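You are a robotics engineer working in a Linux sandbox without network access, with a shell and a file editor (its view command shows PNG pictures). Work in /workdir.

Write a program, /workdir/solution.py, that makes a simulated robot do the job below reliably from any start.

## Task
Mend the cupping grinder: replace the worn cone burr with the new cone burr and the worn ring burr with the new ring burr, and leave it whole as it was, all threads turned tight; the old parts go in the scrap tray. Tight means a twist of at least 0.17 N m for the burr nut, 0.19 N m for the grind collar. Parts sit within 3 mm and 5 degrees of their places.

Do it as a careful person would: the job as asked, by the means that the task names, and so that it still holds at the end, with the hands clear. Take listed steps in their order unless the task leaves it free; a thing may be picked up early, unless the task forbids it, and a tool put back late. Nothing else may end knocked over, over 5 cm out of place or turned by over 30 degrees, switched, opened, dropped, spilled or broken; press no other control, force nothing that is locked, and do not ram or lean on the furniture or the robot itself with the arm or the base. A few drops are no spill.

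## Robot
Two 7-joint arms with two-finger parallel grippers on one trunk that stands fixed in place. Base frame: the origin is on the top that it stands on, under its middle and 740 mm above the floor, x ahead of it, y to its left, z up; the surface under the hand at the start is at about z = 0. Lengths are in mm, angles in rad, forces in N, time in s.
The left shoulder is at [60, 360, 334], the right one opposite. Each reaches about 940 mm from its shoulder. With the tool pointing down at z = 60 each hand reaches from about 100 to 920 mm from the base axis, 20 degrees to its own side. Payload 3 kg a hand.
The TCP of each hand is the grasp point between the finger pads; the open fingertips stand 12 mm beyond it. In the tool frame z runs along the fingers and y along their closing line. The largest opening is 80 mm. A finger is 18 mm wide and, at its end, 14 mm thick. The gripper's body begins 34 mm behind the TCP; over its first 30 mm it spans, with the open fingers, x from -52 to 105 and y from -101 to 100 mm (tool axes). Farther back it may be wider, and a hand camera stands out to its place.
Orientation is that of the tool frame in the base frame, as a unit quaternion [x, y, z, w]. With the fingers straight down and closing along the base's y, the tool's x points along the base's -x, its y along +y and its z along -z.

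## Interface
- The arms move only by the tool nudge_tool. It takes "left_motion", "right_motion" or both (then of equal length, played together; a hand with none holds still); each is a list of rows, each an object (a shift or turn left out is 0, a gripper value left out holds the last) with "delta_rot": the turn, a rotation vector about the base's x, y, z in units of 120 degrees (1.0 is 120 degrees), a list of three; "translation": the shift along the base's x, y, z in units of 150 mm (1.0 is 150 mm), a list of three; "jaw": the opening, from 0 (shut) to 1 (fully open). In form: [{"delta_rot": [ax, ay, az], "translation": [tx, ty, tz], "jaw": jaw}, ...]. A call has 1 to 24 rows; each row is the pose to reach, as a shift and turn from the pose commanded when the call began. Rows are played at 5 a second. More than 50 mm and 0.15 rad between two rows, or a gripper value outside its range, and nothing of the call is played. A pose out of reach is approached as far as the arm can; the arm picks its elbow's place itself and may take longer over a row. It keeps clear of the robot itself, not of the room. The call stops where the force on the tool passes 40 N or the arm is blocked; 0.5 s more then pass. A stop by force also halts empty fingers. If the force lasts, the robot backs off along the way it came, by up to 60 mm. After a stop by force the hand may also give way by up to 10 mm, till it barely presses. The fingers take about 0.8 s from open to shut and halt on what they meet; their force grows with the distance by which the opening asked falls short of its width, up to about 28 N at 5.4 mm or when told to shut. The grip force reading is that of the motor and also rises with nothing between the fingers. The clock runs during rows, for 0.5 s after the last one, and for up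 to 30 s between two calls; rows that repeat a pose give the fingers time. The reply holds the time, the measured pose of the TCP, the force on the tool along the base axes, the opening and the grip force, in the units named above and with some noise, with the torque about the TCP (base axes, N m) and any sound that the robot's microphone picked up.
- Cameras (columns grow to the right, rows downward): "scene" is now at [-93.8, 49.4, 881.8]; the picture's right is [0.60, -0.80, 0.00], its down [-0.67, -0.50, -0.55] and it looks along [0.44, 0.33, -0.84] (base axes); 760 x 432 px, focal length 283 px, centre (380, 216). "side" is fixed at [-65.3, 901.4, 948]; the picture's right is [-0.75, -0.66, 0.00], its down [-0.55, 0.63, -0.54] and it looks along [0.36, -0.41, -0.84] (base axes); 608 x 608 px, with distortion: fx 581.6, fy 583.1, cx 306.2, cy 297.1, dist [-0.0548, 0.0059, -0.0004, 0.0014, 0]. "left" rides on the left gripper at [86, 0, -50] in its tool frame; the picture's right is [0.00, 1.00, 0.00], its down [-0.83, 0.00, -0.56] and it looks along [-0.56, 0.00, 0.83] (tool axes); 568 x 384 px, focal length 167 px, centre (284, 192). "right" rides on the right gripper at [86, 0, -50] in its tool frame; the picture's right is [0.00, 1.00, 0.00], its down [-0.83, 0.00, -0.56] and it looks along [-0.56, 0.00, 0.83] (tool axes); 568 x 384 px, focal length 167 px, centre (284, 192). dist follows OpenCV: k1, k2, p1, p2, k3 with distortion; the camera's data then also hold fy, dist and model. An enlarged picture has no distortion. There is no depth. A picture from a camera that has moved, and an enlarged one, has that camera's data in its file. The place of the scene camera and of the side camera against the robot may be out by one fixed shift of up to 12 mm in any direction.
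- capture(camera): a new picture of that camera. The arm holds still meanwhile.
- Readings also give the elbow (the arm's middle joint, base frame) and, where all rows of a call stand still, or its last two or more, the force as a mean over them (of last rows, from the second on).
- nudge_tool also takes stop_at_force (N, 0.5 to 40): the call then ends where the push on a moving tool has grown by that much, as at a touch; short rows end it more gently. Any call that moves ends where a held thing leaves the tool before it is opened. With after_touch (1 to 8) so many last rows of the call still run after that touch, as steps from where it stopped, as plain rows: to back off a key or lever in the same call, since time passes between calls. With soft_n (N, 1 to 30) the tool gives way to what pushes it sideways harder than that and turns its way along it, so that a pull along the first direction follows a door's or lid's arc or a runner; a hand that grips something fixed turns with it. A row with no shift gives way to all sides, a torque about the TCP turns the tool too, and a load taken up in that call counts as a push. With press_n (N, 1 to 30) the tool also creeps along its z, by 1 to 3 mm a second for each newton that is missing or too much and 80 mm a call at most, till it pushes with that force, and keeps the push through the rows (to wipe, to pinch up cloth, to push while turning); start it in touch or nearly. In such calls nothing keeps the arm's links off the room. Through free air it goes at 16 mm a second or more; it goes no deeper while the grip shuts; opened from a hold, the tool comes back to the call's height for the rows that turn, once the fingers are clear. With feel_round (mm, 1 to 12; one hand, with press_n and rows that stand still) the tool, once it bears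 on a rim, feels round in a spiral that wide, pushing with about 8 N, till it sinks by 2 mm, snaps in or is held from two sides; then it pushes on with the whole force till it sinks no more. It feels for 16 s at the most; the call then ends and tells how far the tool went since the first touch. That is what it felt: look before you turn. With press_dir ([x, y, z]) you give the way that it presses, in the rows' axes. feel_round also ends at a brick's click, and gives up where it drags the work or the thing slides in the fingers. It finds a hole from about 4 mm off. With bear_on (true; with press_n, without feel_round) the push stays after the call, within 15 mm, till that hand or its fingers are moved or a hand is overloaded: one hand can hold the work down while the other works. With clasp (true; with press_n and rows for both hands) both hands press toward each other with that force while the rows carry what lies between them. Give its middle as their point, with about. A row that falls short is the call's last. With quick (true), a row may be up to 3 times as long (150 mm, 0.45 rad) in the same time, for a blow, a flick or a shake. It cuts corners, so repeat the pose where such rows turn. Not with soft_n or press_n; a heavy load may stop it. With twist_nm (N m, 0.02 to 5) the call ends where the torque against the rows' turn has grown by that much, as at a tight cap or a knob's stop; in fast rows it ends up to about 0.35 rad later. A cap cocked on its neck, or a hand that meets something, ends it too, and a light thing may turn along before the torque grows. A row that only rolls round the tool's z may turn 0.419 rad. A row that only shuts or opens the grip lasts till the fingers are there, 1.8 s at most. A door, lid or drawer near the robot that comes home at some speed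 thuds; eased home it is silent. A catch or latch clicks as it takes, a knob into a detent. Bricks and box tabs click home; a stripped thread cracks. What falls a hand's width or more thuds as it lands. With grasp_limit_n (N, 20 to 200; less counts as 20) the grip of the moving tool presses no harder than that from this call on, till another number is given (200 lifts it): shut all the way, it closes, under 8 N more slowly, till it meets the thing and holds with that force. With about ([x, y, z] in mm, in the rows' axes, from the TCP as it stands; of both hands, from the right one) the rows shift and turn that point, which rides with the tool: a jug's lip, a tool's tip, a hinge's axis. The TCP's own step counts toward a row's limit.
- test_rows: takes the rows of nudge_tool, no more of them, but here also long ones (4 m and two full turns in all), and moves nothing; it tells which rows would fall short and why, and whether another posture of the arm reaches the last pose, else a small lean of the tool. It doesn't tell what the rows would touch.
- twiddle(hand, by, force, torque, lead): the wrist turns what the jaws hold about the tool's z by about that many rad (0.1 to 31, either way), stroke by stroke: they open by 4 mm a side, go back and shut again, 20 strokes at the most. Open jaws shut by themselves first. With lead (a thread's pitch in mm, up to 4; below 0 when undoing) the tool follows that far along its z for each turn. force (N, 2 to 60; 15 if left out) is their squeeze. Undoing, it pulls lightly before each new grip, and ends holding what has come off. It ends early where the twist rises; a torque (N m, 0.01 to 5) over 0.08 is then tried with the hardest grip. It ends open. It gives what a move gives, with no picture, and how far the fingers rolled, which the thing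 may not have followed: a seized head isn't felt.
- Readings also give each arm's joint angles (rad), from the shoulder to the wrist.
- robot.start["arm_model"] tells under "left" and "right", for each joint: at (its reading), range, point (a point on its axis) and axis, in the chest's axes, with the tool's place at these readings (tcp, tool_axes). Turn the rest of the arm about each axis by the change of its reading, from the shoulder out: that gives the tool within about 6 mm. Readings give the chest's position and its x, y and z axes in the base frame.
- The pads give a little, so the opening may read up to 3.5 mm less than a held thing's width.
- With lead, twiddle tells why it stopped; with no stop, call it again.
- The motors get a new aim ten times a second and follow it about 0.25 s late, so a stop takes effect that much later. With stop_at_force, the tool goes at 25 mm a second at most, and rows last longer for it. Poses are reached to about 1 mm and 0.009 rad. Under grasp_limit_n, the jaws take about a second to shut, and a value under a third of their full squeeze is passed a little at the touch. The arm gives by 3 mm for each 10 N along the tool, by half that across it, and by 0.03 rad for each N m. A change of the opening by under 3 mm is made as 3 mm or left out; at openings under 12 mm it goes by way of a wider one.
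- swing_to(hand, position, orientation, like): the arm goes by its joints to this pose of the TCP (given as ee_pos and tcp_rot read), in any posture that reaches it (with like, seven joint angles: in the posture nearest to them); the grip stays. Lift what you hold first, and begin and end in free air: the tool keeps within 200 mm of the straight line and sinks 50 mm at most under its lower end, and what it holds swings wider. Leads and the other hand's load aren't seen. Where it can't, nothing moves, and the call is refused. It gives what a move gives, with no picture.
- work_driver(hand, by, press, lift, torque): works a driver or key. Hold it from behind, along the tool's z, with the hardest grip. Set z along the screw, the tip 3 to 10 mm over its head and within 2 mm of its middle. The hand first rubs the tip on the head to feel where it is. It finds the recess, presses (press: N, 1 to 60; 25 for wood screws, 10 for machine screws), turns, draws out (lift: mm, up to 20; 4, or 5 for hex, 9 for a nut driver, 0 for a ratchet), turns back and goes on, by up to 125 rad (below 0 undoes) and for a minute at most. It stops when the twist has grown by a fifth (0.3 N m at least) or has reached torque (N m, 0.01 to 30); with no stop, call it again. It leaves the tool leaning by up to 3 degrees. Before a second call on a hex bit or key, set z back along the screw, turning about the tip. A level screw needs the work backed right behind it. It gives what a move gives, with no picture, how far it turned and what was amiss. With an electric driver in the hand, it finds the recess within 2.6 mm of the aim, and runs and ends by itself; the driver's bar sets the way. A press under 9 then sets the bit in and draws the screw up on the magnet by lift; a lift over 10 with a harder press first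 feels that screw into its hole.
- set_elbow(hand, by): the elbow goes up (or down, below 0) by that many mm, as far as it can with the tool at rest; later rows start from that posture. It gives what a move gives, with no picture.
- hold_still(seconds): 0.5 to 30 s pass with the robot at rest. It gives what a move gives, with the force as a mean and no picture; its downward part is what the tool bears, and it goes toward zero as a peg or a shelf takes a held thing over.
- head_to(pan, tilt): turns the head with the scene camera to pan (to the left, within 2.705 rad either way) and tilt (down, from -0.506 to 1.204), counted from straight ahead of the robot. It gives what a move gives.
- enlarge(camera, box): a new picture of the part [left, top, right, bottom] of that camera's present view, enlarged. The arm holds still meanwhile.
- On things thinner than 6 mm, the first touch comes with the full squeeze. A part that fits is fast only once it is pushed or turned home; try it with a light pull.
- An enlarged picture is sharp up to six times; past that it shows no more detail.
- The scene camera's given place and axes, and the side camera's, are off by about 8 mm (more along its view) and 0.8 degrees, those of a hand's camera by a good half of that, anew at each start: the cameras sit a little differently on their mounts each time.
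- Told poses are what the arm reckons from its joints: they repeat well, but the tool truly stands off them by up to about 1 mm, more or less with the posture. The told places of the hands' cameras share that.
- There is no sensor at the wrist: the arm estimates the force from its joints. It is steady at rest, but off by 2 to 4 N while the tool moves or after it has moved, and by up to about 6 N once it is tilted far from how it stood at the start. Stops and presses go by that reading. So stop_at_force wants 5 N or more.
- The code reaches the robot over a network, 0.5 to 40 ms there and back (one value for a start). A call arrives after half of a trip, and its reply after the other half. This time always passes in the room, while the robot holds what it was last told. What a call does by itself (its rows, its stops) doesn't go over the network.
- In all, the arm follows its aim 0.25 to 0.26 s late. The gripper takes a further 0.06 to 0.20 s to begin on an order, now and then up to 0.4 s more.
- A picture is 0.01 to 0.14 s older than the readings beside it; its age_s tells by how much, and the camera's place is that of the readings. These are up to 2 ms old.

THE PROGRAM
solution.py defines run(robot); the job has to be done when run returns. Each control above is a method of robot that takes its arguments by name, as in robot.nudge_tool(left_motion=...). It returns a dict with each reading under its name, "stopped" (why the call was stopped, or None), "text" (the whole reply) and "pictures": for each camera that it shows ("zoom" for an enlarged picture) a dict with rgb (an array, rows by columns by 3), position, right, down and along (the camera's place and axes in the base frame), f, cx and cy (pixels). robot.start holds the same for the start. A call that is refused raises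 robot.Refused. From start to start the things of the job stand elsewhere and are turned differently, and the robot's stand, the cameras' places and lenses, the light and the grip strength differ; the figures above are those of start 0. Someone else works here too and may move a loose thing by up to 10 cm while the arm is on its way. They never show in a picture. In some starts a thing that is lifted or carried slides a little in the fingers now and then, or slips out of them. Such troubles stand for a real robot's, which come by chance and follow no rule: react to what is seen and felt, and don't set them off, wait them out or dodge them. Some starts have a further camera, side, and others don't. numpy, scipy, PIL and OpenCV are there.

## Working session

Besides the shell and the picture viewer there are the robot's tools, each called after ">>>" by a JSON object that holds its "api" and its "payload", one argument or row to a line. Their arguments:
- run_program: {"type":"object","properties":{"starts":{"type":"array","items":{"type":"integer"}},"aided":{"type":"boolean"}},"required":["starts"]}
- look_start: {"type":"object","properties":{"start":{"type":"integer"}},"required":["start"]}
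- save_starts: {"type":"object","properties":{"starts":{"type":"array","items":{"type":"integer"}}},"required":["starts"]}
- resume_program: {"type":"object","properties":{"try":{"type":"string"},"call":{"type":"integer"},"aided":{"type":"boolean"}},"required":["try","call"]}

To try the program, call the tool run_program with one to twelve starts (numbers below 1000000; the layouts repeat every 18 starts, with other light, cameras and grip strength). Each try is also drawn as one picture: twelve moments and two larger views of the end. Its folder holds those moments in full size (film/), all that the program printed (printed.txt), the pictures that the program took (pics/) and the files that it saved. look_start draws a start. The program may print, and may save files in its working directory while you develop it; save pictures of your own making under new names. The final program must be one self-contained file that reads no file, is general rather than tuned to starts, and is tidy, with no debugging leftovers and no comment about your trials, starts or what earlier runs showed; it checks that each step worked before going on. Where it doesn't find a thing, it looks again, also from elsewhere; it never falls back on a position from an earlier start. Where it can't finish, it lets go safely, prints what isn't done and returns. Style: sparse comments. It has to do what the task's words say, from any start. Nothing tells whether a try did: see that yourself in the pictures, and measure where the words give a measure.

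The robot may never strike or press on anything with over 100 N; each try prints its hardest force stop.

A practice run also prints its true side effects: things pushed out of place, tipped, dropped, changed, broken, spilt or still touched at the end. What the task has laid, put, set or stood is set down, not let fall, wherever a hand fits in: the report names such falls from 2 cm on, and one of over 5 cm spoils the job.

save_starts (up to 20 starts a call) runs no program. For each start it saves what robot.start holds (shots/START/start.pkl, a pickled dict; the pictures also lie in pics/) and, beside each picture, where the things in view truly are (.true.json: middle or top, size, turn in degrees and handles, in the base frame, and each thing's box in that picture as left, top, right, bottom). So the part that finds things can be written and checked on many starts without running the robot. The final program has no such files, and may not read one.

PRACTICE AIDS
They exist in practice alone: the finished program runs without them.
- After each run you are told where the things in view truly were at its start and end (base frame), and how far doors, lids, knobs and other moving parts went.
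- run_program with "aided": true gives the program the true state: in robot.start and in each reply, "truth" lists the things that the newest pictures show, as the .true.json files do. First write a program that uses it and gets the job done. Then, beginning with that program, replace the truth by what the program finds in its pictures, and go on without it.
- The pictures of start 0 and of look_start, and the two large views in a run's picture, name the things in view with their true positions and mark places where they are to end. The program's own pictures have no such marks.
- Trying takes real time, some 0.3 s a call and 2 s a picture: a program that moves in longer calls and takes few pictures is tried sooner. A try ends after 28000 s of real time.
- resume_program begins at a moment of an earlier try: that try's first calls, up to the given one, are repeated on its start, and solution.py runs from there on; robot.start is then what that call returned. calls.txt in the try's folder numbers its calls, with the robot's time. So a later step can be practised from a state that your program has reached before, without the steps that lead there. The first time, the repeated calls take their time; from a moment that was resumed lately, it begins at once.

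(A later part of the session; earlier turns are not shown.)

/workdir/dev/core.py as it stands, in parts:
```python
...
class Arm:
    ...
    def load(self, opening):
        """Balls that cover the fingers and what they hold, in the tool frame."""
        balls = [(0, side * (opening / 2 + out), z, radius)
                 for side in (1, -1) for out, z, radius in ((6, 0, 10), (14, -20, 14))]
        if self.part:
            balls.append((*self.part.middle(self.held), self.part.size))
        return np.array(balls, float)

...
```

View /workdir/runs/048_start600009/film.png

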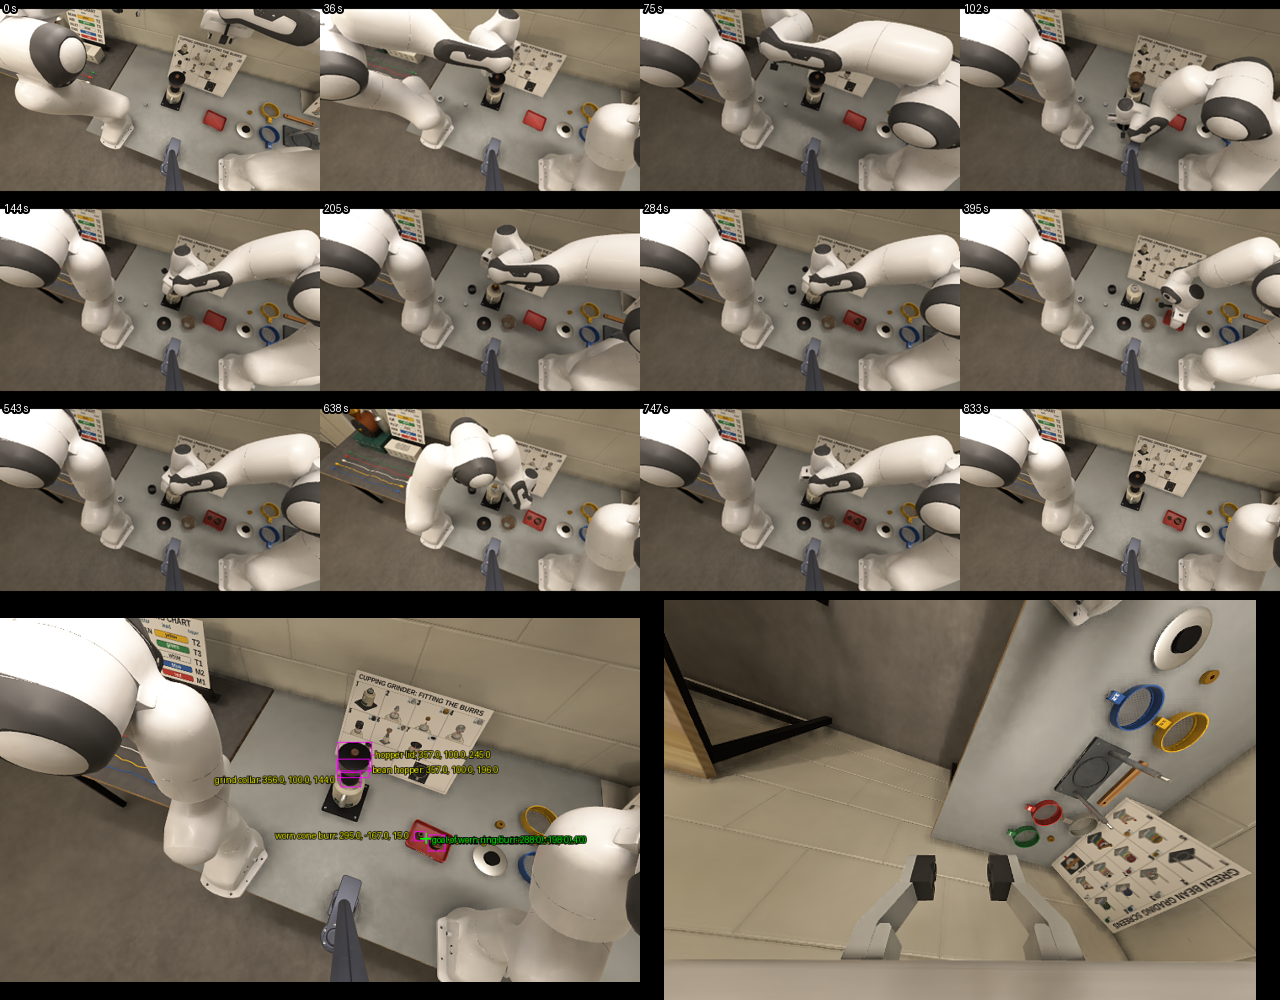

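>>> {"api": "run_program", "payload": {
  "starts": [600012,600013,600014,600015,600016,600017,712345,723457,734569,745681,756793,767905],
  "aided": false
}}

```text
start 600012: the program ran to its end; ended at 829 s after 552 calls; force stops 0; side effects: none; picture: runs/049_start600012/film.png
truly, at the start (base frame, mm): new cone burr middle [181.0, 697.0, 11.0], turned -49.0 degrees; new ring burr middle [368.0, 564.0, 11.0], turned 19.0 degrees; bean hopper middle [356.0, 400.0, 196.0], turned -90.0 degrees; hopper lid middle [356.0, 400.0, 245.0], turned -90.0 degrees; grind collar middle [356.0, 400.0, 144.0], turned -90.0 degrees; scrap tray top [320.0, 207.0, 4.0], turned -73.0 degrees; grinder leaflet middle [616.0, 431.0, 133.0], turned -98.0 degrees
truly, at the end (base frame, mm): new cone burr middle [355.0, 400.0, 140.0], turned 160.0 degrees; new ring burr middle [355.0, 401.0, 140.0], turned 89.0 degrees; bean hopper middle [356.0, 400.0, 196.0], turned -177.0 degrees; hopper lid middle [356.0, 400.0, 245.0], turned 15.0 degrees; grind collar middle [356.0, 400.0, 144.0], turned 157.0 degrees; worn cone burr middle [328.0, 178.0, 15.0], turned -165.0 degrees; worn ring burr middle [304.0, 225.0, 15.0], turned 60.0 degrees; scrap tray top [320.0, 207.0, 4.0], turned -73.0 degrees

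start 600013: the program ran to its end; ended at 806 s after 499 calls; force stops 0; side effects: none; picture: runs/049_start600013/film.png
truly, at the start (base frame, mm): new cone burr middle [297.0, 242.0, 11.0], turned 117.0 degrees; new ring burr middle [221.0, 179.0, 11.0], turned -25.0 degrees; bean hopper middle [306.0, 50.0, 196.0], turned -90.0 degrees; hopper lid middle [306.0, 50.0, 245.0], turned -90.0 degrees; grind collar middle [306.0, 50.0, 144.0], turned -90.0 degrees; scrap tray top [237.0, -217.0, 4.0], turned -59.0 degrees; grinder leaflet middle [522.0, 153.0, 133.0], turned -100.0 degrees
truly, at the end (base frame, mm): new cone burr middle [306.0, 50.0, 140.0], turned 41.0 degrees; new ring burr middle [307.0, 50.0, 140.0], turned -90.0 degrees; bean hopper middle [307.0, 50.0, 196.0], turned -59.0 degrees; hopper lid middle [307.0, 49.0, 245.0], turned -75.0 degrees; grind collar middle [306.0, 50.0, 144.0], turned 161.0 degrees; worn cone burr middle [266.0, -235.0, 15.0], turned 129.0 degrees; worn ring burr middle [232.0, -200.0, 15.0], turned 15.0 degrees; scrap tray top [237.0, -217.0, 4.0], turned -59.0 degrees

start 600014: the program ran to its end; ended at 991 s after 635 calls; force stops 1, the hardest at 40 N; side effects: none; picture: runs/049_start600014/film.png
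truly, at the start (base frame, mm): new cone burr middle [221.0, 166.0, 11.0], turned 61.0 degrees; new ring burr middle [195.0, 332.0, 11.0], turned 26.0 degrees; bean hopper middle [306.0, 50.0, 196.0], turned -90.0 degrees; hopper lid middle [306.0, 50.0, 245.0], turned -90.0 degrees; grind collar middle [306.0, 50.0, 144.0], turned -90.0 degrees; scrap tray top [295.0, -187.0, 4.0], turned -93.0 degrees
truly, at the end (base frame, mm): new cone burr middle [306.0, 50.0, 140.0], turned 149.0 degrees; new ring burr middle [305.0, 50.0, 140.0], turned 90.0 degrees; bean hopper middle [306.0, 50.0, 196.0], turned -118.0 degrees; hopper lid middle [306.0, 49.0, 245.0], turned 107.0 degrees; grind collar middle [306.0, 50.0, 144.0], turned -153.0 degrees; worn cone burr middle [297.0, -157.0, 15.0], turned -90.0 degrees; worn ring burr middle [285.0, -208.0, 15.0], turned 155.0 degrees; scrap tray top [295.0, -187.0, 4.0], turned -93.0 degrees

start 600015: the program ran to its end; ended at 724 s after 470 calls; force stops 0; side effects: none; picture: runs/049_start600015/film.png
truly, at the start (base frame, mm): new cone burr middle [124.0, 158.0, 11.0], turned -179.0 degrees; new ring burr middle [264.0, 195.0, 11.0], turned -73.0 degrees; bean hopper middle [306.0, 50.0, 196.0], turned -90.0 degrees; hopper lid middle [306.0, 50.0, 245.0], turned -90.0 degrees; grind collar middle [306.0, 50.0, 144.0], turned -90.0 degrees; scrap tray top [292.0, -187.0, 4.0], turned -109.0 degrees; grinder leaflet middle [484.0, 136.0, 133.0], turned -85.0 degrees
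truly, at the end (base frame, mm): new cone burr middle [306.0, 50.0, 140.0], turned 15.0 degrees; new ring burr middle [307.0, 50.0, 140.0], turned -90.0 degrees; bean hopper middle [306.0, 50.0, 196.0], turned -91.0 degrees; hopper lid middle [306.0, 50.0, 245.0], turned -105.0 degrees; grind collar middle [306.0, 50.0, 144.0], turned -6.0 degrees; worn cone burr middle [304.0, -160.0, 15.0], turned 165.0 degrees; worn ring burr middle [279.0, -208.0, 15.0], turned 90.0 degrees; scrap tray top [292.0, -187.0, 4.0], turned -109.0 degrees

start 600016: the program ran to its end; ended at 523 s after 314 calls; force stops 0; side effects: none; picture: runs/049_start600016/film.png
truly, at the start (base frame, mm): new cone burr middle [454.0, 126.0, 11.0], turned -130.0 degrees; new ring burr middle [311.0, 246.0, 11.0], turned 123.0 degrees; bean hopper middle [356.0, 100.0, 196.0], turned -90.0 degrees; hopper lid middle [356.0, 100.0, 245.0], turned -90.0 degrees; grind collar middle [356.0, 100.0, 144.0], turned -90.0 degrees; scrap tray top [342.0, -199.0, 4.0], turned -114.0 degrees; grinder leaflet middle [622.0, 138.0, 133.0], turned -97.0 degrees
truly, at the end (base frame, mm): new cone burr middle [437.0, 132.0, 12.0], turned -127.0 degrees; new ring burr middle [311.0, 246.0, 11.0], turned 123.0 degrees; bean hopper middle [215.0, -60.0, 42.0], turned 46.0 degrees; hopper lid middle [157.0, 100.0, 14.0], turned -120.0 degrees; burr nut middle [437.0, 263.0, 7.0], turned 2.0 degrees; grind collar middle [536.0, -179.0, 21.0], turned 157.0 degrees; worn cone burr middle [332.0, -227.0, 15.0], turned -135.0 degrees; worn ring burr middle [353.0, -180.0, 15.0], turned -127.0 degrees; scrap tray top [342.0, -199.0, 4.0], turned -114.0 degrees
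Stopped because the left arm cannot get there. Not done: install the new cone burr, install the burr nut, install the new ring burr, install the grind collar, install the bean hopper, install the hopper lid

start 600017: the program ran to its end; ended at 827 s after 535 calls; force stops 0; side effects: none; picture: runs/049_start600017/film.png
truly, at the start (base frame, mm): new cone burr middle [280.0, 305.0, 11.0], turned -77.0 degrees; new ring burr middle [167.0, 455.0, 11.0], turned -27.0 degrees; bean hopper middle [356.0, 100.0, 196.0], turned -90.0 degrees; hopper lid middle [356.0, 100.0, 245.0], turned -90.0 degrees; grind collar middle [356.0, 100.0, 144.0], turned -90.0 degrees; scrap tray top [392.0, -239.0, 4.0], turned -64.0 degrees; grinder leaflet middle [598.0, 169.0, 133.0], turned -87.0 degrees
truly, at the end (base frame, mm): new cone burr middle [356.0, 100.0, 140.0], turned -137.0 degrees; new ring burr middle [357.0, 100.0, 140.0], turned 90.0 degrees; bean hopper middle [356.0, 100.0, 196.0], turned -45.0 degrees; hopper lid middle [356.0, 101.0, 245.0], turned -90.0 degrees; grind collar middle [356.0, 100.0, 144.0], turned 72.0 degrees; worn cone burr middle [406.0, -266.0, 15.0], turned -165.0 degrees; worn ring burr middle [388.0, -220.0, 15.0], turned -165.0 degrees; scrap tray top [392.0, -239.0, 4.0], turned -64.0 degrees

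start 712345: the program ran to its end; ended at 821 s after 502 calls; force stops 0; side effects: none; picture: runs/049_start712345/film.png
truly, at the start (base frame, mm): new cone burr middle [304.0, 398.0, 11.0], turned 86.0 degrees; new ring burr middle [72.0, 114.0, 11.0], turned -14.0 degrees; bean hopper middle [256.0, 50.0, 196.0], turned -90.0 degrees; hopper lid middle [256.0, 50.0, 245.0], turned -90.0 degrees; grind collar middle [256.0, 50.0, 144.0], turned -90.0 degrees; scrap tray top [136.0, -220.0, 4.0], turned -63.0 degrees; grinder leaflet middle [444.0, 40.0, 133.0], turned -87.0 degrees
truly, at the end (base frame, mm): new cone burr middle [256.0, 50.0, 140.0], turned -109.0 degrees; new ring burr middle [256.0, 50.0, 140.0], turned 89.0 degrees; bean hopper middle [256.0, 49.0, 196.0], turned -88.0 degrees; hopper lid middle [256.0, 50.0, 245.0], turned -105.0 degrees; grind collar middle [256.0, 50.0, 144.0], turned 97.0 degrees; worn cone burr middle [151.0, -247.0, 15.0], turned 105.0 degrees; worn ring burr middle [127.0, -203.0, 15.0], turned -75.0 degrees; scrap tray top [136.0, -220.0, 4.0], turned -63.0 degrees

start 723457: the program ran to its end; ended at 735 s after 475 calls; force stops 0; side effects: none; picture: runs/049_start723457/film.png
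truly, at the start (base frame, mm): new cone burr middle [297.0, 242.0, 11.0], turned 117.0 degrees; new ring burr middle [221.0, 179.0, 11.0], turned -25.0 degrees; bean hopper middle [306.0, 50.0, 196.0], turned -90.0 degrees; hopper lid middle [306.0, 50.0, 245.0], turned -90.0 degrees; grind collar middle [306.0, 50.0, 144.0], turned -90.0 degrees; scrap tray top [237.0, -217.0, 4.0], turned -59.0 degrees; grinder leaflet middle [522.0, 153.0, 133.0], turned -100.0 degrees
truly, at the end (base frame, mm): new cone burr middle [306.0, 50.0, 140.0], turned 41.0 degrees; new ring burr middle [307.0, 50.0, 140.0], turned -90.0 degrees; bean hopper middle [307.0, 50.0, 196.0], turned -76.0 degrees; hopper lid middle [307.0, 50.0, 245.0], turned -73.0 degrees; grind collar middle [306.0, 50.0, 144.0], turned 74.0 degrees; worn cone burr middle [252.0, -244.0, 15.0], turned -165.0 degrees; worn ring burr middle [217.0, -205.0, 15.0], turned -135.0 degrees; scrap tray top [237.0, -217.0, 4.0], turned -59.0 degrees

start 734569: the program ran to its end; ended at 755 s after 493 calls; force stops 0; side effects: none; picture: runs/049_start734569/film.png
truly, at the start (base frame, mm): new cone burr middle [353.0, 357.0, 11.0], turned -109.0 degrees; new ring burr middle [371.0, 287.0, 11.0], turned 148.0 degrees; bean hopper middle [356.0, 100.0, 196.0], turned -90.0 degrees; hopper lid middle [356.0, 100.0, 245.0], turned -90.0 degrees; grind collar middle [356.0, 100.0, 144.0], turned -90.0 degrees; scrap tray top [219.0, -216.0, 4.0], turned -93.0 degrees
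truly, at the end (base frame, mm): new cone burr middle [356.0, 100.0, 140.0], turned -61.0 degrees; new ring burr middle [356.0, 100.0, 140.0], turned 90.0 degrees; bean hopper middle [357.0, 100.0, 196.0], turned -104.0 degrees; hopper lid middle [356.0, 100.0, 245.0], turned 180.0 degrees; grind collar middle [356.0, 100.0, 144.0], turned 55.0 degrees; worn cone burr middle [218.0, -246.0, 15.0], turned -105.0 degrees; worn ring burr middle [224.0, -195.0, 15.0], turned -60.0 degrees; scrap tray top [219.0, -216.0, 4.0], turned -93.0 degrees

start 745681: the program ran to its end; ended at 901 s after 562 calls; force stops 0; side effects: none; picture: runs/049_start745681/film.png
truly, at the start (base frame, mm): new cone burr middle [304.0, 398.0, 11.0], turned 86.0 degrees; new ring burr middle [72.0, 114.0, 11.0], turned -14.0 degrees; bean hopper middle [256.0, 50.0, 196.0], turned -90.0 degrees; hopper lid middle [256.0, 50.0, 245.0], turned -90.0 degrees; grind collar middle [256.0, 50.0, 144.0], turned -90.0 degrees; scrap tray top [137.0, -220.0, 4.0], turned -63.0 degrees; grinder leaflet middle [444.0, 40.0, 133.0], turned -87.0 degrees
truly, at the end (base frame, mm): new cone burr middle [256.0, 50.0, 140.0], turned -99.0 degrees; new ring burr middle [256.0, 51.0, 140.0], turned -91.0 degrees; bean hopper middle [256.0, 50.0, 196.0], turned 137.0 degrees; hopper lid middle [256.0, 50.0, 245.0], turned 162.0 degrees; grind collar middle [256.0, 50.0, 144.0], turned 129.0 degrees; worn cone burr middle [148.0, -249.0, 15.0], turned 105.0 degrees; worn ring burr middle [133.0, -201.0, 15.0], turned -75.0 degrees; scrap tray top [137.0, -220.0, 4.0], turned -63.0 degrees

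start 756793: the program ran to its end; ended at 763 s after 488 calls; force stops 0; side effects: none; picture: runs/049_start756793/film.png
truly, at the start (base frame, mm): new cone burr middle [297.0, 242.0, 11.0], turned 117.0 degrees; new ring burr middle [221.0, 179.0, 11.0], turned -25.0 degrees; bean hopper middle [306.0, 50.0, 196.0], turned -90.0 degrees; hopper lid middle [306.0, 50.0, 245.0], turned -90.0 degrees; grind collar middle [306.0, 50.0, 144.0], turned -90.0 degrees; scrap tray top [237.0, -217.0, 4.0], turned -59.0 degrees; grinder leaflet middle [522.0, 153.0, 133.0], turned -100.0 degrees
truly, at the end (base frame, mm): new cone burr middle [306.0, 50.0, 140.0], turned 41.0 degrees; new ring burr middle [306.0, 50.0, 140.0], turned -90.0 degrees; bean hopper middle [307.0, 50.0, 196.0], turned -45.0 degrees; hopper lid middle [306.0, 50.0, 245.0], turned -91.0 degrees; grind collar middle [306.0, 50.0, 144.0], turned 153.0 degrees; worn cone burr middle [253.0, -243.0, 15.0], turned -60.0 degrees; worn ring burr middle [228.0, -195.0, 15.0], turned 135.0 degrees; scrap tray top [237.0, -217.0, 4.0], turned -59.0 degrees

start 767905: the program ran to its end; ended at 743 s after 491 calls; force stops 0; side effects: none; picture: runs/049_start767905/film.png
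truly, at the start (base frame, mm): new cone burr middle [353.0, 357.0, 11.0], turned -109.0 degrees; new ring burr middle [371.0, 287.0, 11.0], turned 148.0 degrees; bean hopper middle [356.0, 100.0, 196.0], turned -90.0 degrees; hopper lid middle [356.0, 100.0, 245.0], turned -90.0 degrees; grind collar middle [356.0, 100.0, 144.0], turned -90.0 degrees; scrap tray top [219.0, -216.0, 4.0], turned -93.0 degrees; grinder leaflet middle [582.0, 185.0, 133.0], turned -95.0 degrees
truly, at the end (base frame, mm): new cone burr middle [356.0, 100.0, 140.0], turned 41.0 degrees; new ring burr middle [357.0, 100.0, 140.0], turned 90.0 degrees; bean hopper middle [357.0, 100.0, 196.0], turned -74.0 degrees; hopper lid middle [357.0, 100.0, 245.0], turned -119.0 degrees; grind collar middle [356.0, 100.0, 144.0], turned 56.0 degrees; worn cone burr middle [218.0, -246.0, 15.0], turned -105.0 degrees; worn ring burr middle [225.0, -195.0, 15.0], turned 120.0 degrees; scrap tray top [219.0, -216.0, 4.0], turned -93.0 degrees
```

```bash
cd /workdir; cat runs/049_start600016/printed.txt; sed -n 265,320p runs/049_start600016/calls.txt | tr '\n' ';'; echo; ls runs/049_start600016/pics | tail -50 | tr '\n' ' '
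```

```text
Stopped because the left arm cannot get there. Not done: install the new cone burr, install the burr nut, install the new ring burr, install the grind collar, install the bean hopper, install the hopper lid
265 428.2 s enlarge;266 429.7 s nudge_tool;267 430.4 s nudge_tool;268 432.1 s nudge_tool;269 433.4 s nudge_tool;270 434.9 s nudge_tool;271 435.0 s enlarge;272 437.3 s swing_to;273 438.6 s nudge_tool;274 439.9 s nudge_tool;275 442.0 s swing_to;276 442.0 s enlarge;277 447.9 s enlarge;278 449.4 s swing_to;279 449.4 s enlarge;280 453.5 s nudge_tool;281 454.8 s nudge_tool;282 454.9 s enlarge;283 459.9 s enlarge;284 461.8 s swing_to;285 461.8 s enlarge;286 465.8 s nudge_tool;287 467.1 s nudge_tool;288 467.1 s enlarge;289 472.0 s enlarge;290 474.0 s swing_to;291 474.0 s enlarge;292 478.1 s nudge_tool;293 479.4 s nudge_tool;294 479.4 s enlarge;295 484.8 s enlarge;296 486.6 s swing_to;297 486.6 s enlarge;298 490.8 s nudge_tool;299 492.1 s nudge_tool;300 492.1 s enlarge;301 496.8 s enlarge;302 498.7 s swing_to;303 498.7 s enlarge;304 502.6 s nudge_tool;305 504.0 s nudge_tool;306 504.0 s enlarge;307 509.4 s enlarge;308 511.2 s swing_to;309 511.2 s enlarge;310 515.2 s nudge_tool;311 516.5 s nudge_tool;312 519.4 s swing_to;313 522.3 s swing_to;314 523.0 s swing_to;
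291_zoom.json 291_zoom.png 294_zoom.json 294_zoom.png 295_zoom.json 295_zoom.png 301_zoom.json 301_zoom.png 302_zoom.json 302_zoom.png 305_zoom.json 305_zoom.png 311_zoom.json 311_zoom.png 317_zoom.json 317_zoom.png 318_zoom.json 318_zoom.png 320_zoom.json 320_zoom.png 323_zoom.json 323_zoom.png 324_zoom.json 324_zoom.png 327_zoom.json 327_zoom.png 330_zoom.json 330_zoom.png 331_zoom.json 331_zoom.png 333_zoom.json 333_zoom.png 336_zoom.json 336_zoom.png 337_zoom.json 337_zoom.png 340_zoom.json 340_zoom.png 343_zoom.json 343_zoom.png 344_zoom.json 344_zoom.png 346_zoom.json 346_zoom.png 349_zoom.json 349_zoom.png 350_zoom.json 350_zoom.png 352_zoom.json 352_zoom.png 
```

View /workdir/runs/049_start600016/film.png

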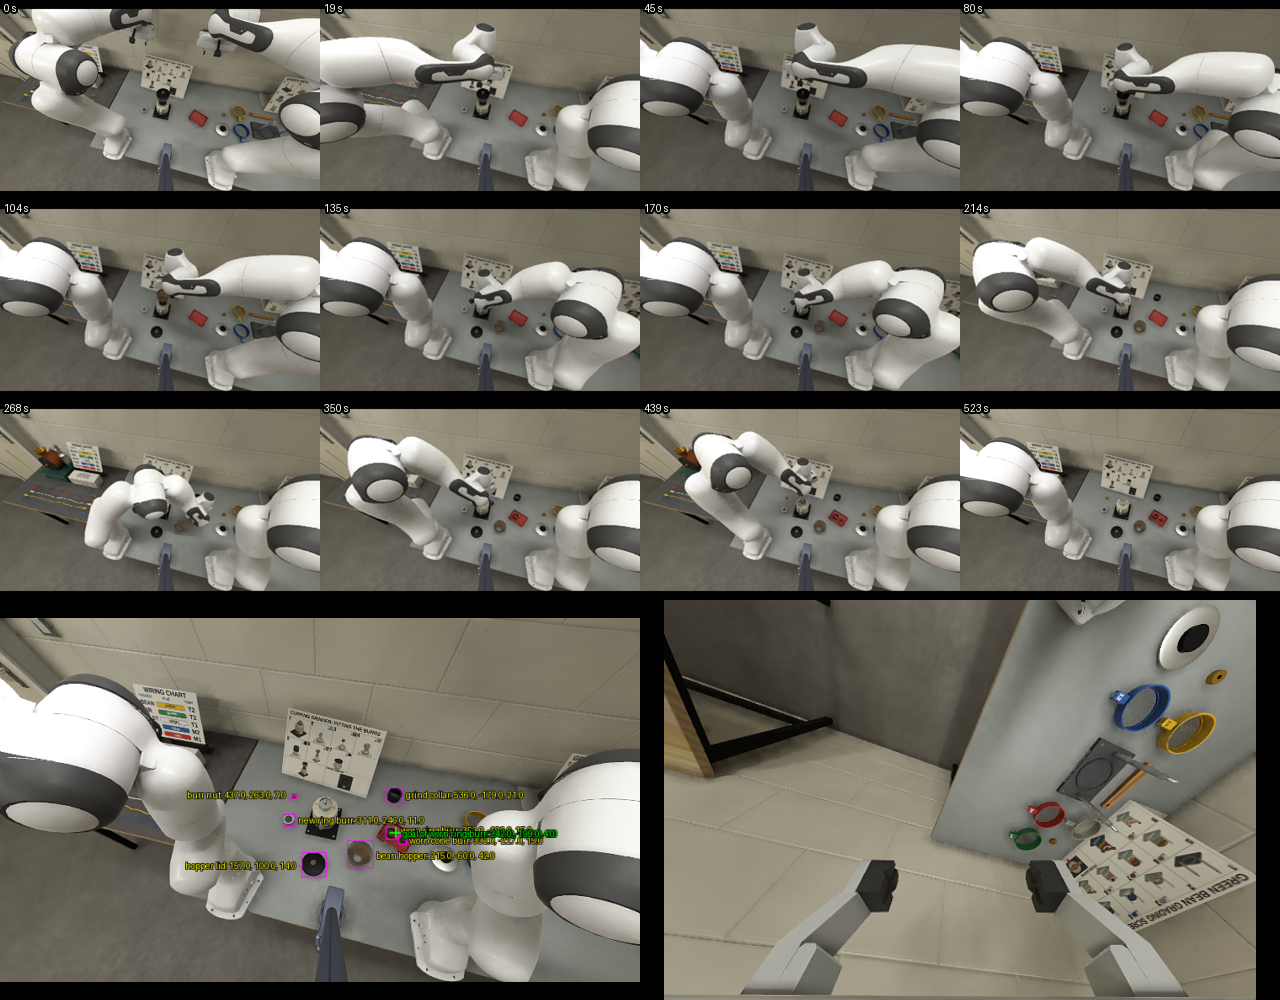

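```bash
cd /workdir; sed -n 250,275p runs/049_start600016/calls.txt | tr '\n' ';'; echo; python3 - <<'P'
from PIL import Image, ImageDraw
import glob,json
fs=sorted(glob.glob('runs/049_start600016/pics/*_zoom.png'))[-25:-13]
W,H=426,288
sheet=Image.new('RGB',(W*3,H*4))
for i,f in enumerate(fs):
    im=Image.open(f).convert('RGB').resize((W,H)); d=ImageDraw.Draw(im); j=json.load(open(f[:-3]+'json'))
    d.text((4,4),f[-12:]+' '+str([round(x) for x in j['position']]),fill=(255,255,0))
    sheet.paste(im,(W*(i%3),H*(i//3)))
sheet.save('/tmp/s.png')
P
```

```text
250 407.3 s nudge_tool;251 408.9 s nudge_tool;252 408.9 s enlarge;253 415.9 s swing_to;254 415.9 s enlarge;255 416.6 s enlarge;256 417.3 s nudge_tool;257 419.1 s nudge_tool;258 420.6 s nudge_tool;259 421.7 s nudge_tool;260 423.0 s nudge_tool;261 423.0 s enlarge;262 423.4 s enlarge;263 426.9 s swing_to;264 428.2 s swing_to;265 428.2 s enlarge;266 429.7 s nudge_tool;267 430.4 s nudge_tool;268 432.1 s nudge_tool;269 433.4 s nudge_tool;270 434.9 s nudge_tool;271 435.0 s enlarge;272 437.3 s swing_to;273 438.6 s nudge_tool;274 439.9 s nudge_tool;275 442.0 s swing_to;
```

View /tmp/s.png

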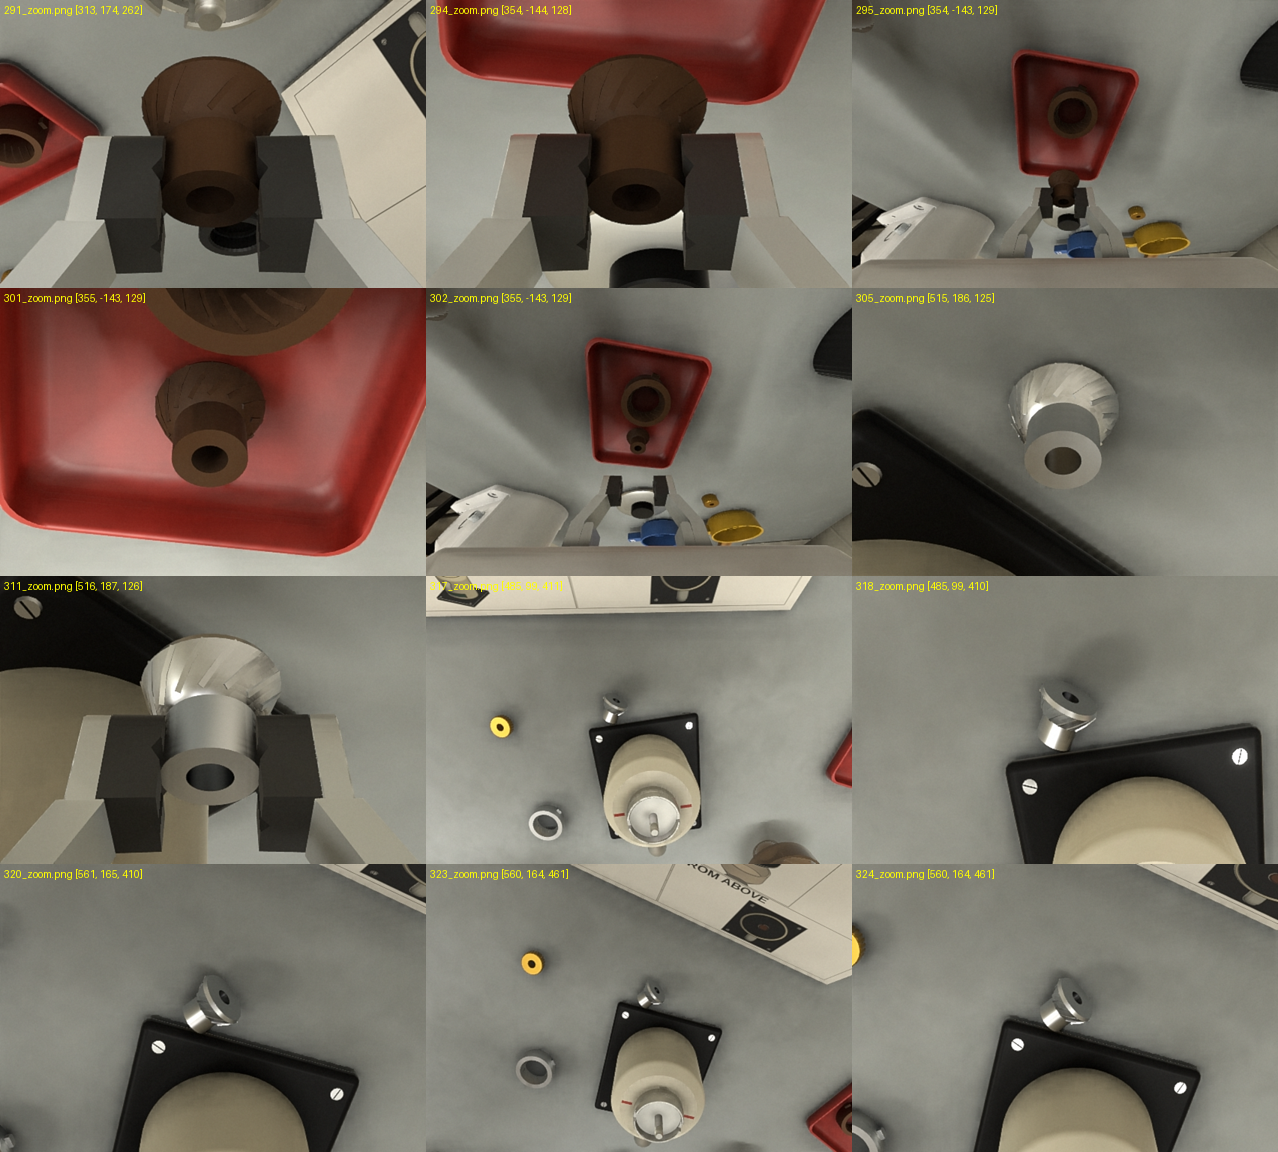

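```bash
cd /workdir; ls dev; cat dev/fk.sh; cat dev/fk.py 2>/dev/null | head -120; cat dev/odd.py; cat dev/res.py
```

```text
aid.py
build.sh
chk.py
core.py
e1.py
e2.py
e3.py
e4.py
e5.py
e6.py
e7.py
e8.py
e9.py
fake.py
fk.sh
kin.py
lg.sh
m7.npy
mk.sh
mont.py
mounts.pkl
nut.py
odd.py
off.py
pp.sh
recs.py
res.py
smoke.py
sub.py
sv.py
t1.py
t10.py
t11.py
t12.py
t2.py
t3.py
t4.py
t5.py
t6.py
t7.py
t8.py
t9.py
t_ba.py
t_base.py
t_block.py
t_cal.py
t_close.py
t_clut.py
t_col.py
t_col2.py
t_cost.py
t_dbg.py
t_dbg2.py
t_dbg3.py
t_dim.py
t_facts.py
t_find.py
t_find2.py
t_find3.py
t_find4.py
t_fore.py
t_fore2.py
t_held.py
t_held2.py
t_hop.py
t_hop2.py
t_keep.py
t_kin.py
t_leaf.py
t_look.py
t_lug.py
t_lug2.py
t_lug3.py
t_lug4.py
t_lug5.py
t_lying.py
t_m2.py
t_mast.py
t_noise.py
t_nut.py
t_nut2.py
t_nut3.py
t_park.py
t_prof.py
t_re.py
t_room.py
t_room2.py
t_room3.py
t_scene.py
t_show.py
t_show2.py
t_sup.py
t_sup2.py
t_tie.py
t_tint.py
t_tray.py
t_tray2.py
t_tray3.py
t_v1.py
t_wall.py
t_wide.py
v0.py
xlib.py
#!/bin/bash
cd /workdir/dev; export OMP_NUM_THREADS=1; python3 fake.py 0 1 2 3 4 5 6 7 8 > /tmp/a.txt 2>&1 & python3 fake.py 9 10 11 12 13 14 15 16 17 > /tmp/b.txt 2>&1; wait; cat /tmp/a.txt /tmp/b.txt | tr -s ' '
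import dataclasses, os, re
def mirrored(p):
    h = p.height; m = lambda L: [(r, h - z) for r, z in L]
    prof = m(p.profile)[::-1]; k = min(range(len(prof)), key=lambda i: (round(prof[i][1], 2), prof[i][0])); prof = prof[k:] + prof[:k]
    rims = sorted(m(p.rims), key=lambda x: (-x[1], -x[0]))
    return dataclasses.replace(p, profile=prof, rims=rims, rests=tuple(np.pi - r for r in p.rests[::-1]), width=2 * max(r for r, z in prof if z > h - 4), lugs=False)
TESTS = [(NEW_RING, 1), (NEW_CONE, 2), (COLLAR, 2), (HOPPER, 1), (COLLAR, 1), (WORN_CONE, 2), (HOPPER, 1)]
def main(robot):
    m = re.search(r'start(\d+)', os.getcwd()); k = int(m[1]) if m else int(robot.start['pictures']['scene']['rgb'].sum())
    part, level = TESTS[k % len(TESTS)]; D['notes'].append(f'TEST {part.name} {level}'); print('TEST', part.name, level, os.getcwd())
    job = Job(robot); room = job.room
    try:
        job.survey()
        if part in TAKE_OFF:
            for p in TAKE_OFF[:TAKE_OFF.index(part) + 1]: job.persist(job.remove, p)
        pose = room.poses.pop(part)
        if part is HOPPER:
            twin = dataclasses.replace(part, rests=(1.15,)); room.poses[twin] = pose
            twin.rests = (0, 1.15); arm = job.take(twin, None); twin.rests = (1.15,); job.lay_aside(arm, [], [pose.foot]); pose = room.poses[twin]
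        else:
            twin = mirrored(dataclasses.replace(part, colour=part.colour)); twin.worn = False; room.poses[twin] = part.flipped(pose)
            for _ in range(5):
                arm = job.take(twin, None); job.lay_aside(arm, [arm], [arm.position]); pose = twin.flipped(room.poses[twin])
                print('TWIN tilt', pose.tilt)
                if pose.tilt > (1.0 if level == 1 else 2.8): break
        del room.poses[twin]
        D['notes'].append(f"#{D['n']} laid at tilt {pose.tilt:.2f}")
        with suppress(OutOfReach): room.active.hover(at_height(pose.foot, 300), yaw_of(room.active.rot))
        job.find_again(part, pose.foot + [60, 50, 0])
        D['notes'].append(f"#{D['n']} found tilt {room.poses[part].tilt:.2f}")
        def step(part):
            arm = job.fetch(part, room.seat(part)); job.lay_aside(arm, [arm])
        job.persist(job.scrap if part.worn else step, part)
        builtins.print('DONE', say(D['known'][part.name]), end=' ')
    except Exception as e:
        print('TRACE', ' > '.join(f'{x.name}:{x.lineno}' for x in traceback.extract_tb(e.__traceback__))); builtins.print('FAILED', repr(e), end=' ')
CASES = {677.5: ('045_start500001', 405, 'right', [356.2, 99.9, 123.0]), 644.9: ('045_start500025', 386, 'right', [306.4, 49.9, 123.0]), 629.7: ('045_start500036', 372, 'left', [356.5, 51.1, 123.0]), 634.6: ('045_start500026', 388, 'right', [356.1, 99.5, 123.0]), 684.5: ('045_start500016', 414, 'right', [355.5, -1.0, 123.0]), 674.2: ('045_start500037', 414, 'left', [355.0, 99.8, 123.0])}
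def main(robot):
    RUN, STATE, name, foot = CASES[min(CASES, key=lambda t: abs(t - robot.start['time']))]
    job = restore(robot, RUN, STATE); r = job.room; foot = np.array(foot)
    for a in r.arms: a.target = a.position, a.rot
    arm = r.active = r.arms[name == 'right']
    def yaw():
        arm.look(foot, 60); return D['known']['grind collar']['yaw']
    job.regrip(arm, COLLAR, foot, 0)
    builtins.print(job.tighten_collar(arm, foot), yaw(), end=' ')
    job.regrip(arm, COLLAR, foot, 0); arm.roll(-0.12, 0, 0.03); a = arm.twist; arm.stay(opening=72); builtins.print('probe %.2f' % (a - arm.twist), yaw(), end=' ')
```

```bash
cd /workdir; cat dev/aid.py; ls shots | tr '\n' ' '; awk '{print $1,$2,$4}' runs/049_start600014/calls.txt | awk 'NR>1{ if ($2-p>9) print; } {p=$2}' | head -20
```

```text
import pickle, time, traceback, builtins
np.set_printoptions(precision=2, suppress=True, linewidth=200)
LOG = open('log.txt', 'w', buffering=1)
def print(*a): builtins.print(*a, file=LOG)
D = dict(n=0, truth=[], rec=[], known={}, t0=time.time(), notes=[], fmax=0)
PARTS = {p.name: p for p in TAKE_OFF + PUT_ON}
def f1(v): return '[' + ' '.join('%.1f' % x for x in v) + ']'
def f2(v): return '[' + ' '.join('%.2f' % x for x in v) + ']'
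_T = Trouble.__init__
def tinit(self, *a):
    _T(self, *a)
    if type(self) is Trouble: print('  TROUBLE', *a); D['notes'].append(f"#{D['n']} {a[0]}")
Trouble.__init__ = tinit
_call = Room.call
def call(self, control, **a):
    D['n'] += 1; D['room'] = self
    try: r = _call(self, control, **a)
    except Trouble as e:
        D['n'] -= 1
        if control == 'swing_to':
            arm = [x for x in self.arms if x.name == a['hand']][0]
            print(f"  #{D['n']} REFUSED {arm.name[0]} {f1(arm.position)}->{f1(a['position'])} q={f2(arm.joints)}->{f2(a['like'])} {arm.part and arm.part.name}")
        else: print(f"  #{D['n']} REFUSED {e}")
        raise
    if 'pictures' in r and r['pictures']:
        D['truth'] = r.get('truth') or []; D['k'] = D.get('k', 0) + 1
        for t in D['truth']: D['known'][t['name']] = t
    if control in ('nudge_tool', 'swing_to'):
        h = a.get('hand') or ('left' if 'left_motion' in a else 'right'); arm = [x for x in self.arms if x.name == h][0]
        extra = [l for l in r['text'].split('\n') if l and not l.startswith(('left_', 'right_', 'chest', 'head pan', 'time', 'left joints', 'right joints', 'stopped', 'stops so far'))]
        if control == 'swing_to': what = 'swing e=' + f1(arm.position - a['position']) + ' dq=%.2f' % abs(arm.joints - a['like']).max() + ' q=' + f2(arm.joints)
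        else:
            rows = a[h + '_motion']; x = rows[-1]
            what = f"n{len(rows)} d={f1(np.array(x['translation'])*150)} rz={x['delta_rot'][2]*TURN/3:.2f}" + (f" jaw={x['jaw']*80:.0f}" if 'jaw' in x else '') + ''.join(f' {k[:5]}={v}' for k, v in a.items() if 'motion' not in k)
        s = r['stopped'] or ''
        print(f"  #{D['n']} t={r['time']:.0f} {h[0]} {what} p={f1(arm.position)} yaw={yaw_of(arm.rot):.2f} tilt={angle_between(arm.rot[:,2],-UP):.2f} F={f1(arm.read('contact_force'))} Tz={arm.twist:.2f} o={arm.opening} g={arm.read('grip_force'):.0f} m={arm.chain.margin(arm.joints):.2f}",
              ('TOUCH' if 'as was asked' in s else 'STOP ' + s[:120]) if s else '', ' | '.join(extra)[:200])
        if s and 'as was asked' not in s and 'left the tool' not in s: D['notes'].append(f"#{D['n']} {s[:90]}")
    return r
Room.call = call
_init = View.__init__
def init(self, picture, mount=None, hand=None, ground=None):
    _init(self, picture, mount, hand, ground); self.n, self.k, self.truth, self.mount = D['n'], D.get('k'), D['truth'], mount
    self.cam = D['room'].active.name if hand is not None else 'scene'
View.__init__ = init
def tr(view, name): return next((t for t in view.truth if t['name'] == name), None)
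def rec(kind, view, **k): D['rec'].append(dict(kind=kind, n=view.n, pic=view.k, cam=view.cam, hand=view.hand, mount=view.mount, ground=view.ground, truth=view.truth, known=dict(D['known']), **k))
def pd(p): return p and (p.foot.copy(), p.axis.copy(), p.lug.copy())
def say(t): return 'unlisted' if t is None else f"{f1(t['centre'])} yaw={t['yaw']:.0f} tilt={t['tilt']}"
_match = match
def match(*a):
    r = _match(*a); D['s'] = r[1]; return r
_part = find_part
def find_part(view, part, poses, half, need):
    D['s'] = 0; r = _part(view, part, poses, half, need); t = tr(view, part.name)
    rec('part', view, part=part.name, poses=[pd(p) for p in poses] if len(poses) < 140 else None, places=np.unique(np.round([part.under(p) for p in poses], 2), axis=0), half=half, need=need, got=pd(r), s=D['s'])
    if r or t or len(poses) < 100: print(f"  V{view.n} {part.name} n={len(poses)} half={half} s={D['s']:.2f}/{need} got={f1(part.middle(r)) + ' tilt=%.0f' % np.degrees(r.tilt) if r else None} truth={say(t)} err={f1(part.middle(r) - t['centre']) if r and t else ''}")
    return r
_lugs = find_lugs
def find_lugs(view, pose, guess):
    r = _lugs(view, pose, guess); t = min((t for t in view.truth if 'ring burr' in t['name']), key=lambda t: norm(t['centre'] - pose.foot), default=None); rec('lugs', view, part=t and t['name'], pose=pd(pose))
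    print(f"  V{view.n} lugs {np.degrees(np.arctan2(r.lug[1], r.lug[0])) % 180:.0f} truth={t and t['yaw'] % 180}")
    return r
_held = find_held
def find_held(view, part, pose):
    r = _held(view, part, pose); t = tr(view, part.name); rec('held', view, part=part.name, pose=pd(pose), got=pd(r)); R = view.hand[1]; mid = part.middle
    print(f"  V{view.n} held {part.name} s={D['s']:.2f}", r and f"moved={f1((mid(r) - mid(pose)) @ R)} tilt={np.degrees(r.tilt):.1f} (was {np.degrees(pose.tilt):.1f})", t and f"err={f1((mid(r or pose) - t['centre']) @ R)} {say(t)} lug={np.degrees(np.arctan2(pose.lug[1], pose.lug[0])):.0f}")
    return r
_tray = find_tray
def find_tray(view, near, half):
    r = _tray(view, near, half); t = tr(view, 'scrap tray'); rec('tray', view, near=near, half=half)
    if r or t: print(f"  V{view.n} tray", r and (f1(r.foot), round(np.degrees(np.arctan2(r.lug[1], r.lug[0]))) % 180), t and (t.get('top') or t['centre'], t['yaw'] % 180))
    return r
_leaf = find_leaflet
def find_leaflet(view, axis):
    r = _leaf(view, axis); t = D['known'].get('grinder leaflet'); rec('leaflet', view, axis=axis)
    print(f"  V{view.n} leaflet", r and (f1(r[0] + 96.5 * r[1]), round(np.degrees(np.arctan2(r[1][1], r[1][0]))) - 90), say(t))
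    return r
_mount = solve_mount
def solve_mount(sightings, height):
    r = _mount(sightings, height)
    if len(sightings) > 3: print(f"  MOUNT {f2(r[0] * [1, 1, 1, 100, 100, 100])} at={f2(r[1])} miss={f1(norm(r[2]))}")
    return r
def traced(name):
    f = getattr(Job, name)
    def g(self, *a, **k):
        print(f"{name} {[getattr(x, 'name', None) or (f1(x) if isinstance(x, np.ndarray) else '') for x in a]} #{D['n']} real={time.time() - D['t0']:.0f} cpu={time.process_time():.0f}")
        try: return f(self, *a, **k)
        except OutOfReach as e: print('  OUT', name, e); raise
    g.__name__ = name; setattr(Job, name, g)
for _n in ('calibrate', 'search', 'search_grinder', 'take', 'set_down', 'lay_aside', 'insert', 'screw_on', 'tighten_nut', 'tighten_collar', 'confirm', 'unscrew', 'remove', 'scrap', 'install', 'recover', 'shift'): traced(_n)
_recover = Job.recover
def recover(self, part): D['notes'].append(f"#{D['n']} recover {part.name}"); return _recover(self, part)
Job.recover = recover
_persist = Job.persist
def persist(self, step, part):
    r = self.room; k = len(D.setdefault('states', []))
    D['states'].append(dict(n=D['n'], left=len(self.steps), start={a: b for a, b in r.robot.start.items()} if not k else None, known=dict(D['known']),
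        arms=[(a.mount, a.axis, a.target) for a in r.arms], active=r.active.name, room=(r.axis, r.leaflet, pd(r.tray), r.slots, r.clutter.data), poses={p.name: pd(x) for p, x in r.poses.items()}))
    return _persist(self, step, part)
Job.persist = persist
def restore(robot, run_, n):
    S = pickle.load(open(f'/workdir/runs/{run_}/states.pkl', 'rb')); s = S[[s['n'] for s in S].index(n)]
    class First: start = S[0]['start']
    job = Job(First); r = job.room; r.robot = robot; D['room'] = r; D['n'] = s['n']; D['known'] = s['known']; r.call('hold_still', seconds=0.5)
    for a, (a.mount, a.axis, a.target) in zip(r.arms, s['arms']):
        if a.mount is not None: a.lens.remount(a.mount)
        if a.name == s['active']: r.active = a
    r.axis, r.leaflet, t, r.slots, c = s['room']; r.tray = Pose(*t); r.clutter = KDTree(c); r.poses = {PARTS[n]: Pose(*x) for n, x in s['poses'].items()}
    job.steps = job.steps[-s['left']:]
    return job
_work = Job.work
def work(self):
    try: _work(self); builtins.print('FINISHED', end=' ')
    except Exception as e:
        print('TRACE', ' > '.join(f'{x.name}:{x.lineno}' for x in traceback.extract_tb(e.__traceback__))); builtins.print('FAILED', repr(e), end=' '); raise
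Job.work = work
main = run
def run(robot):
    try: main(robot)
    finally:
        builtins.print(D['n'], 'calls, real', round(time.time() - D['t0']), '; '.join(D['notes'])[:700])
        pickle.dump(D['rec'], open('rec.pkl', 'wb')); pickle.dump(D.get('states'), open('states.pkl', 'wb'))
0 1 10 1001 1002 1003 11 12 123456 13 14 15 16 17 18 19 2 20 21 22 23 29 3 31 34 4 47 5 5004 5005 5006 6 7 77777 8 9 999998 999999 125 199.3 swing_to
127 214.9 swing_to
241 402.1 swing_to
```

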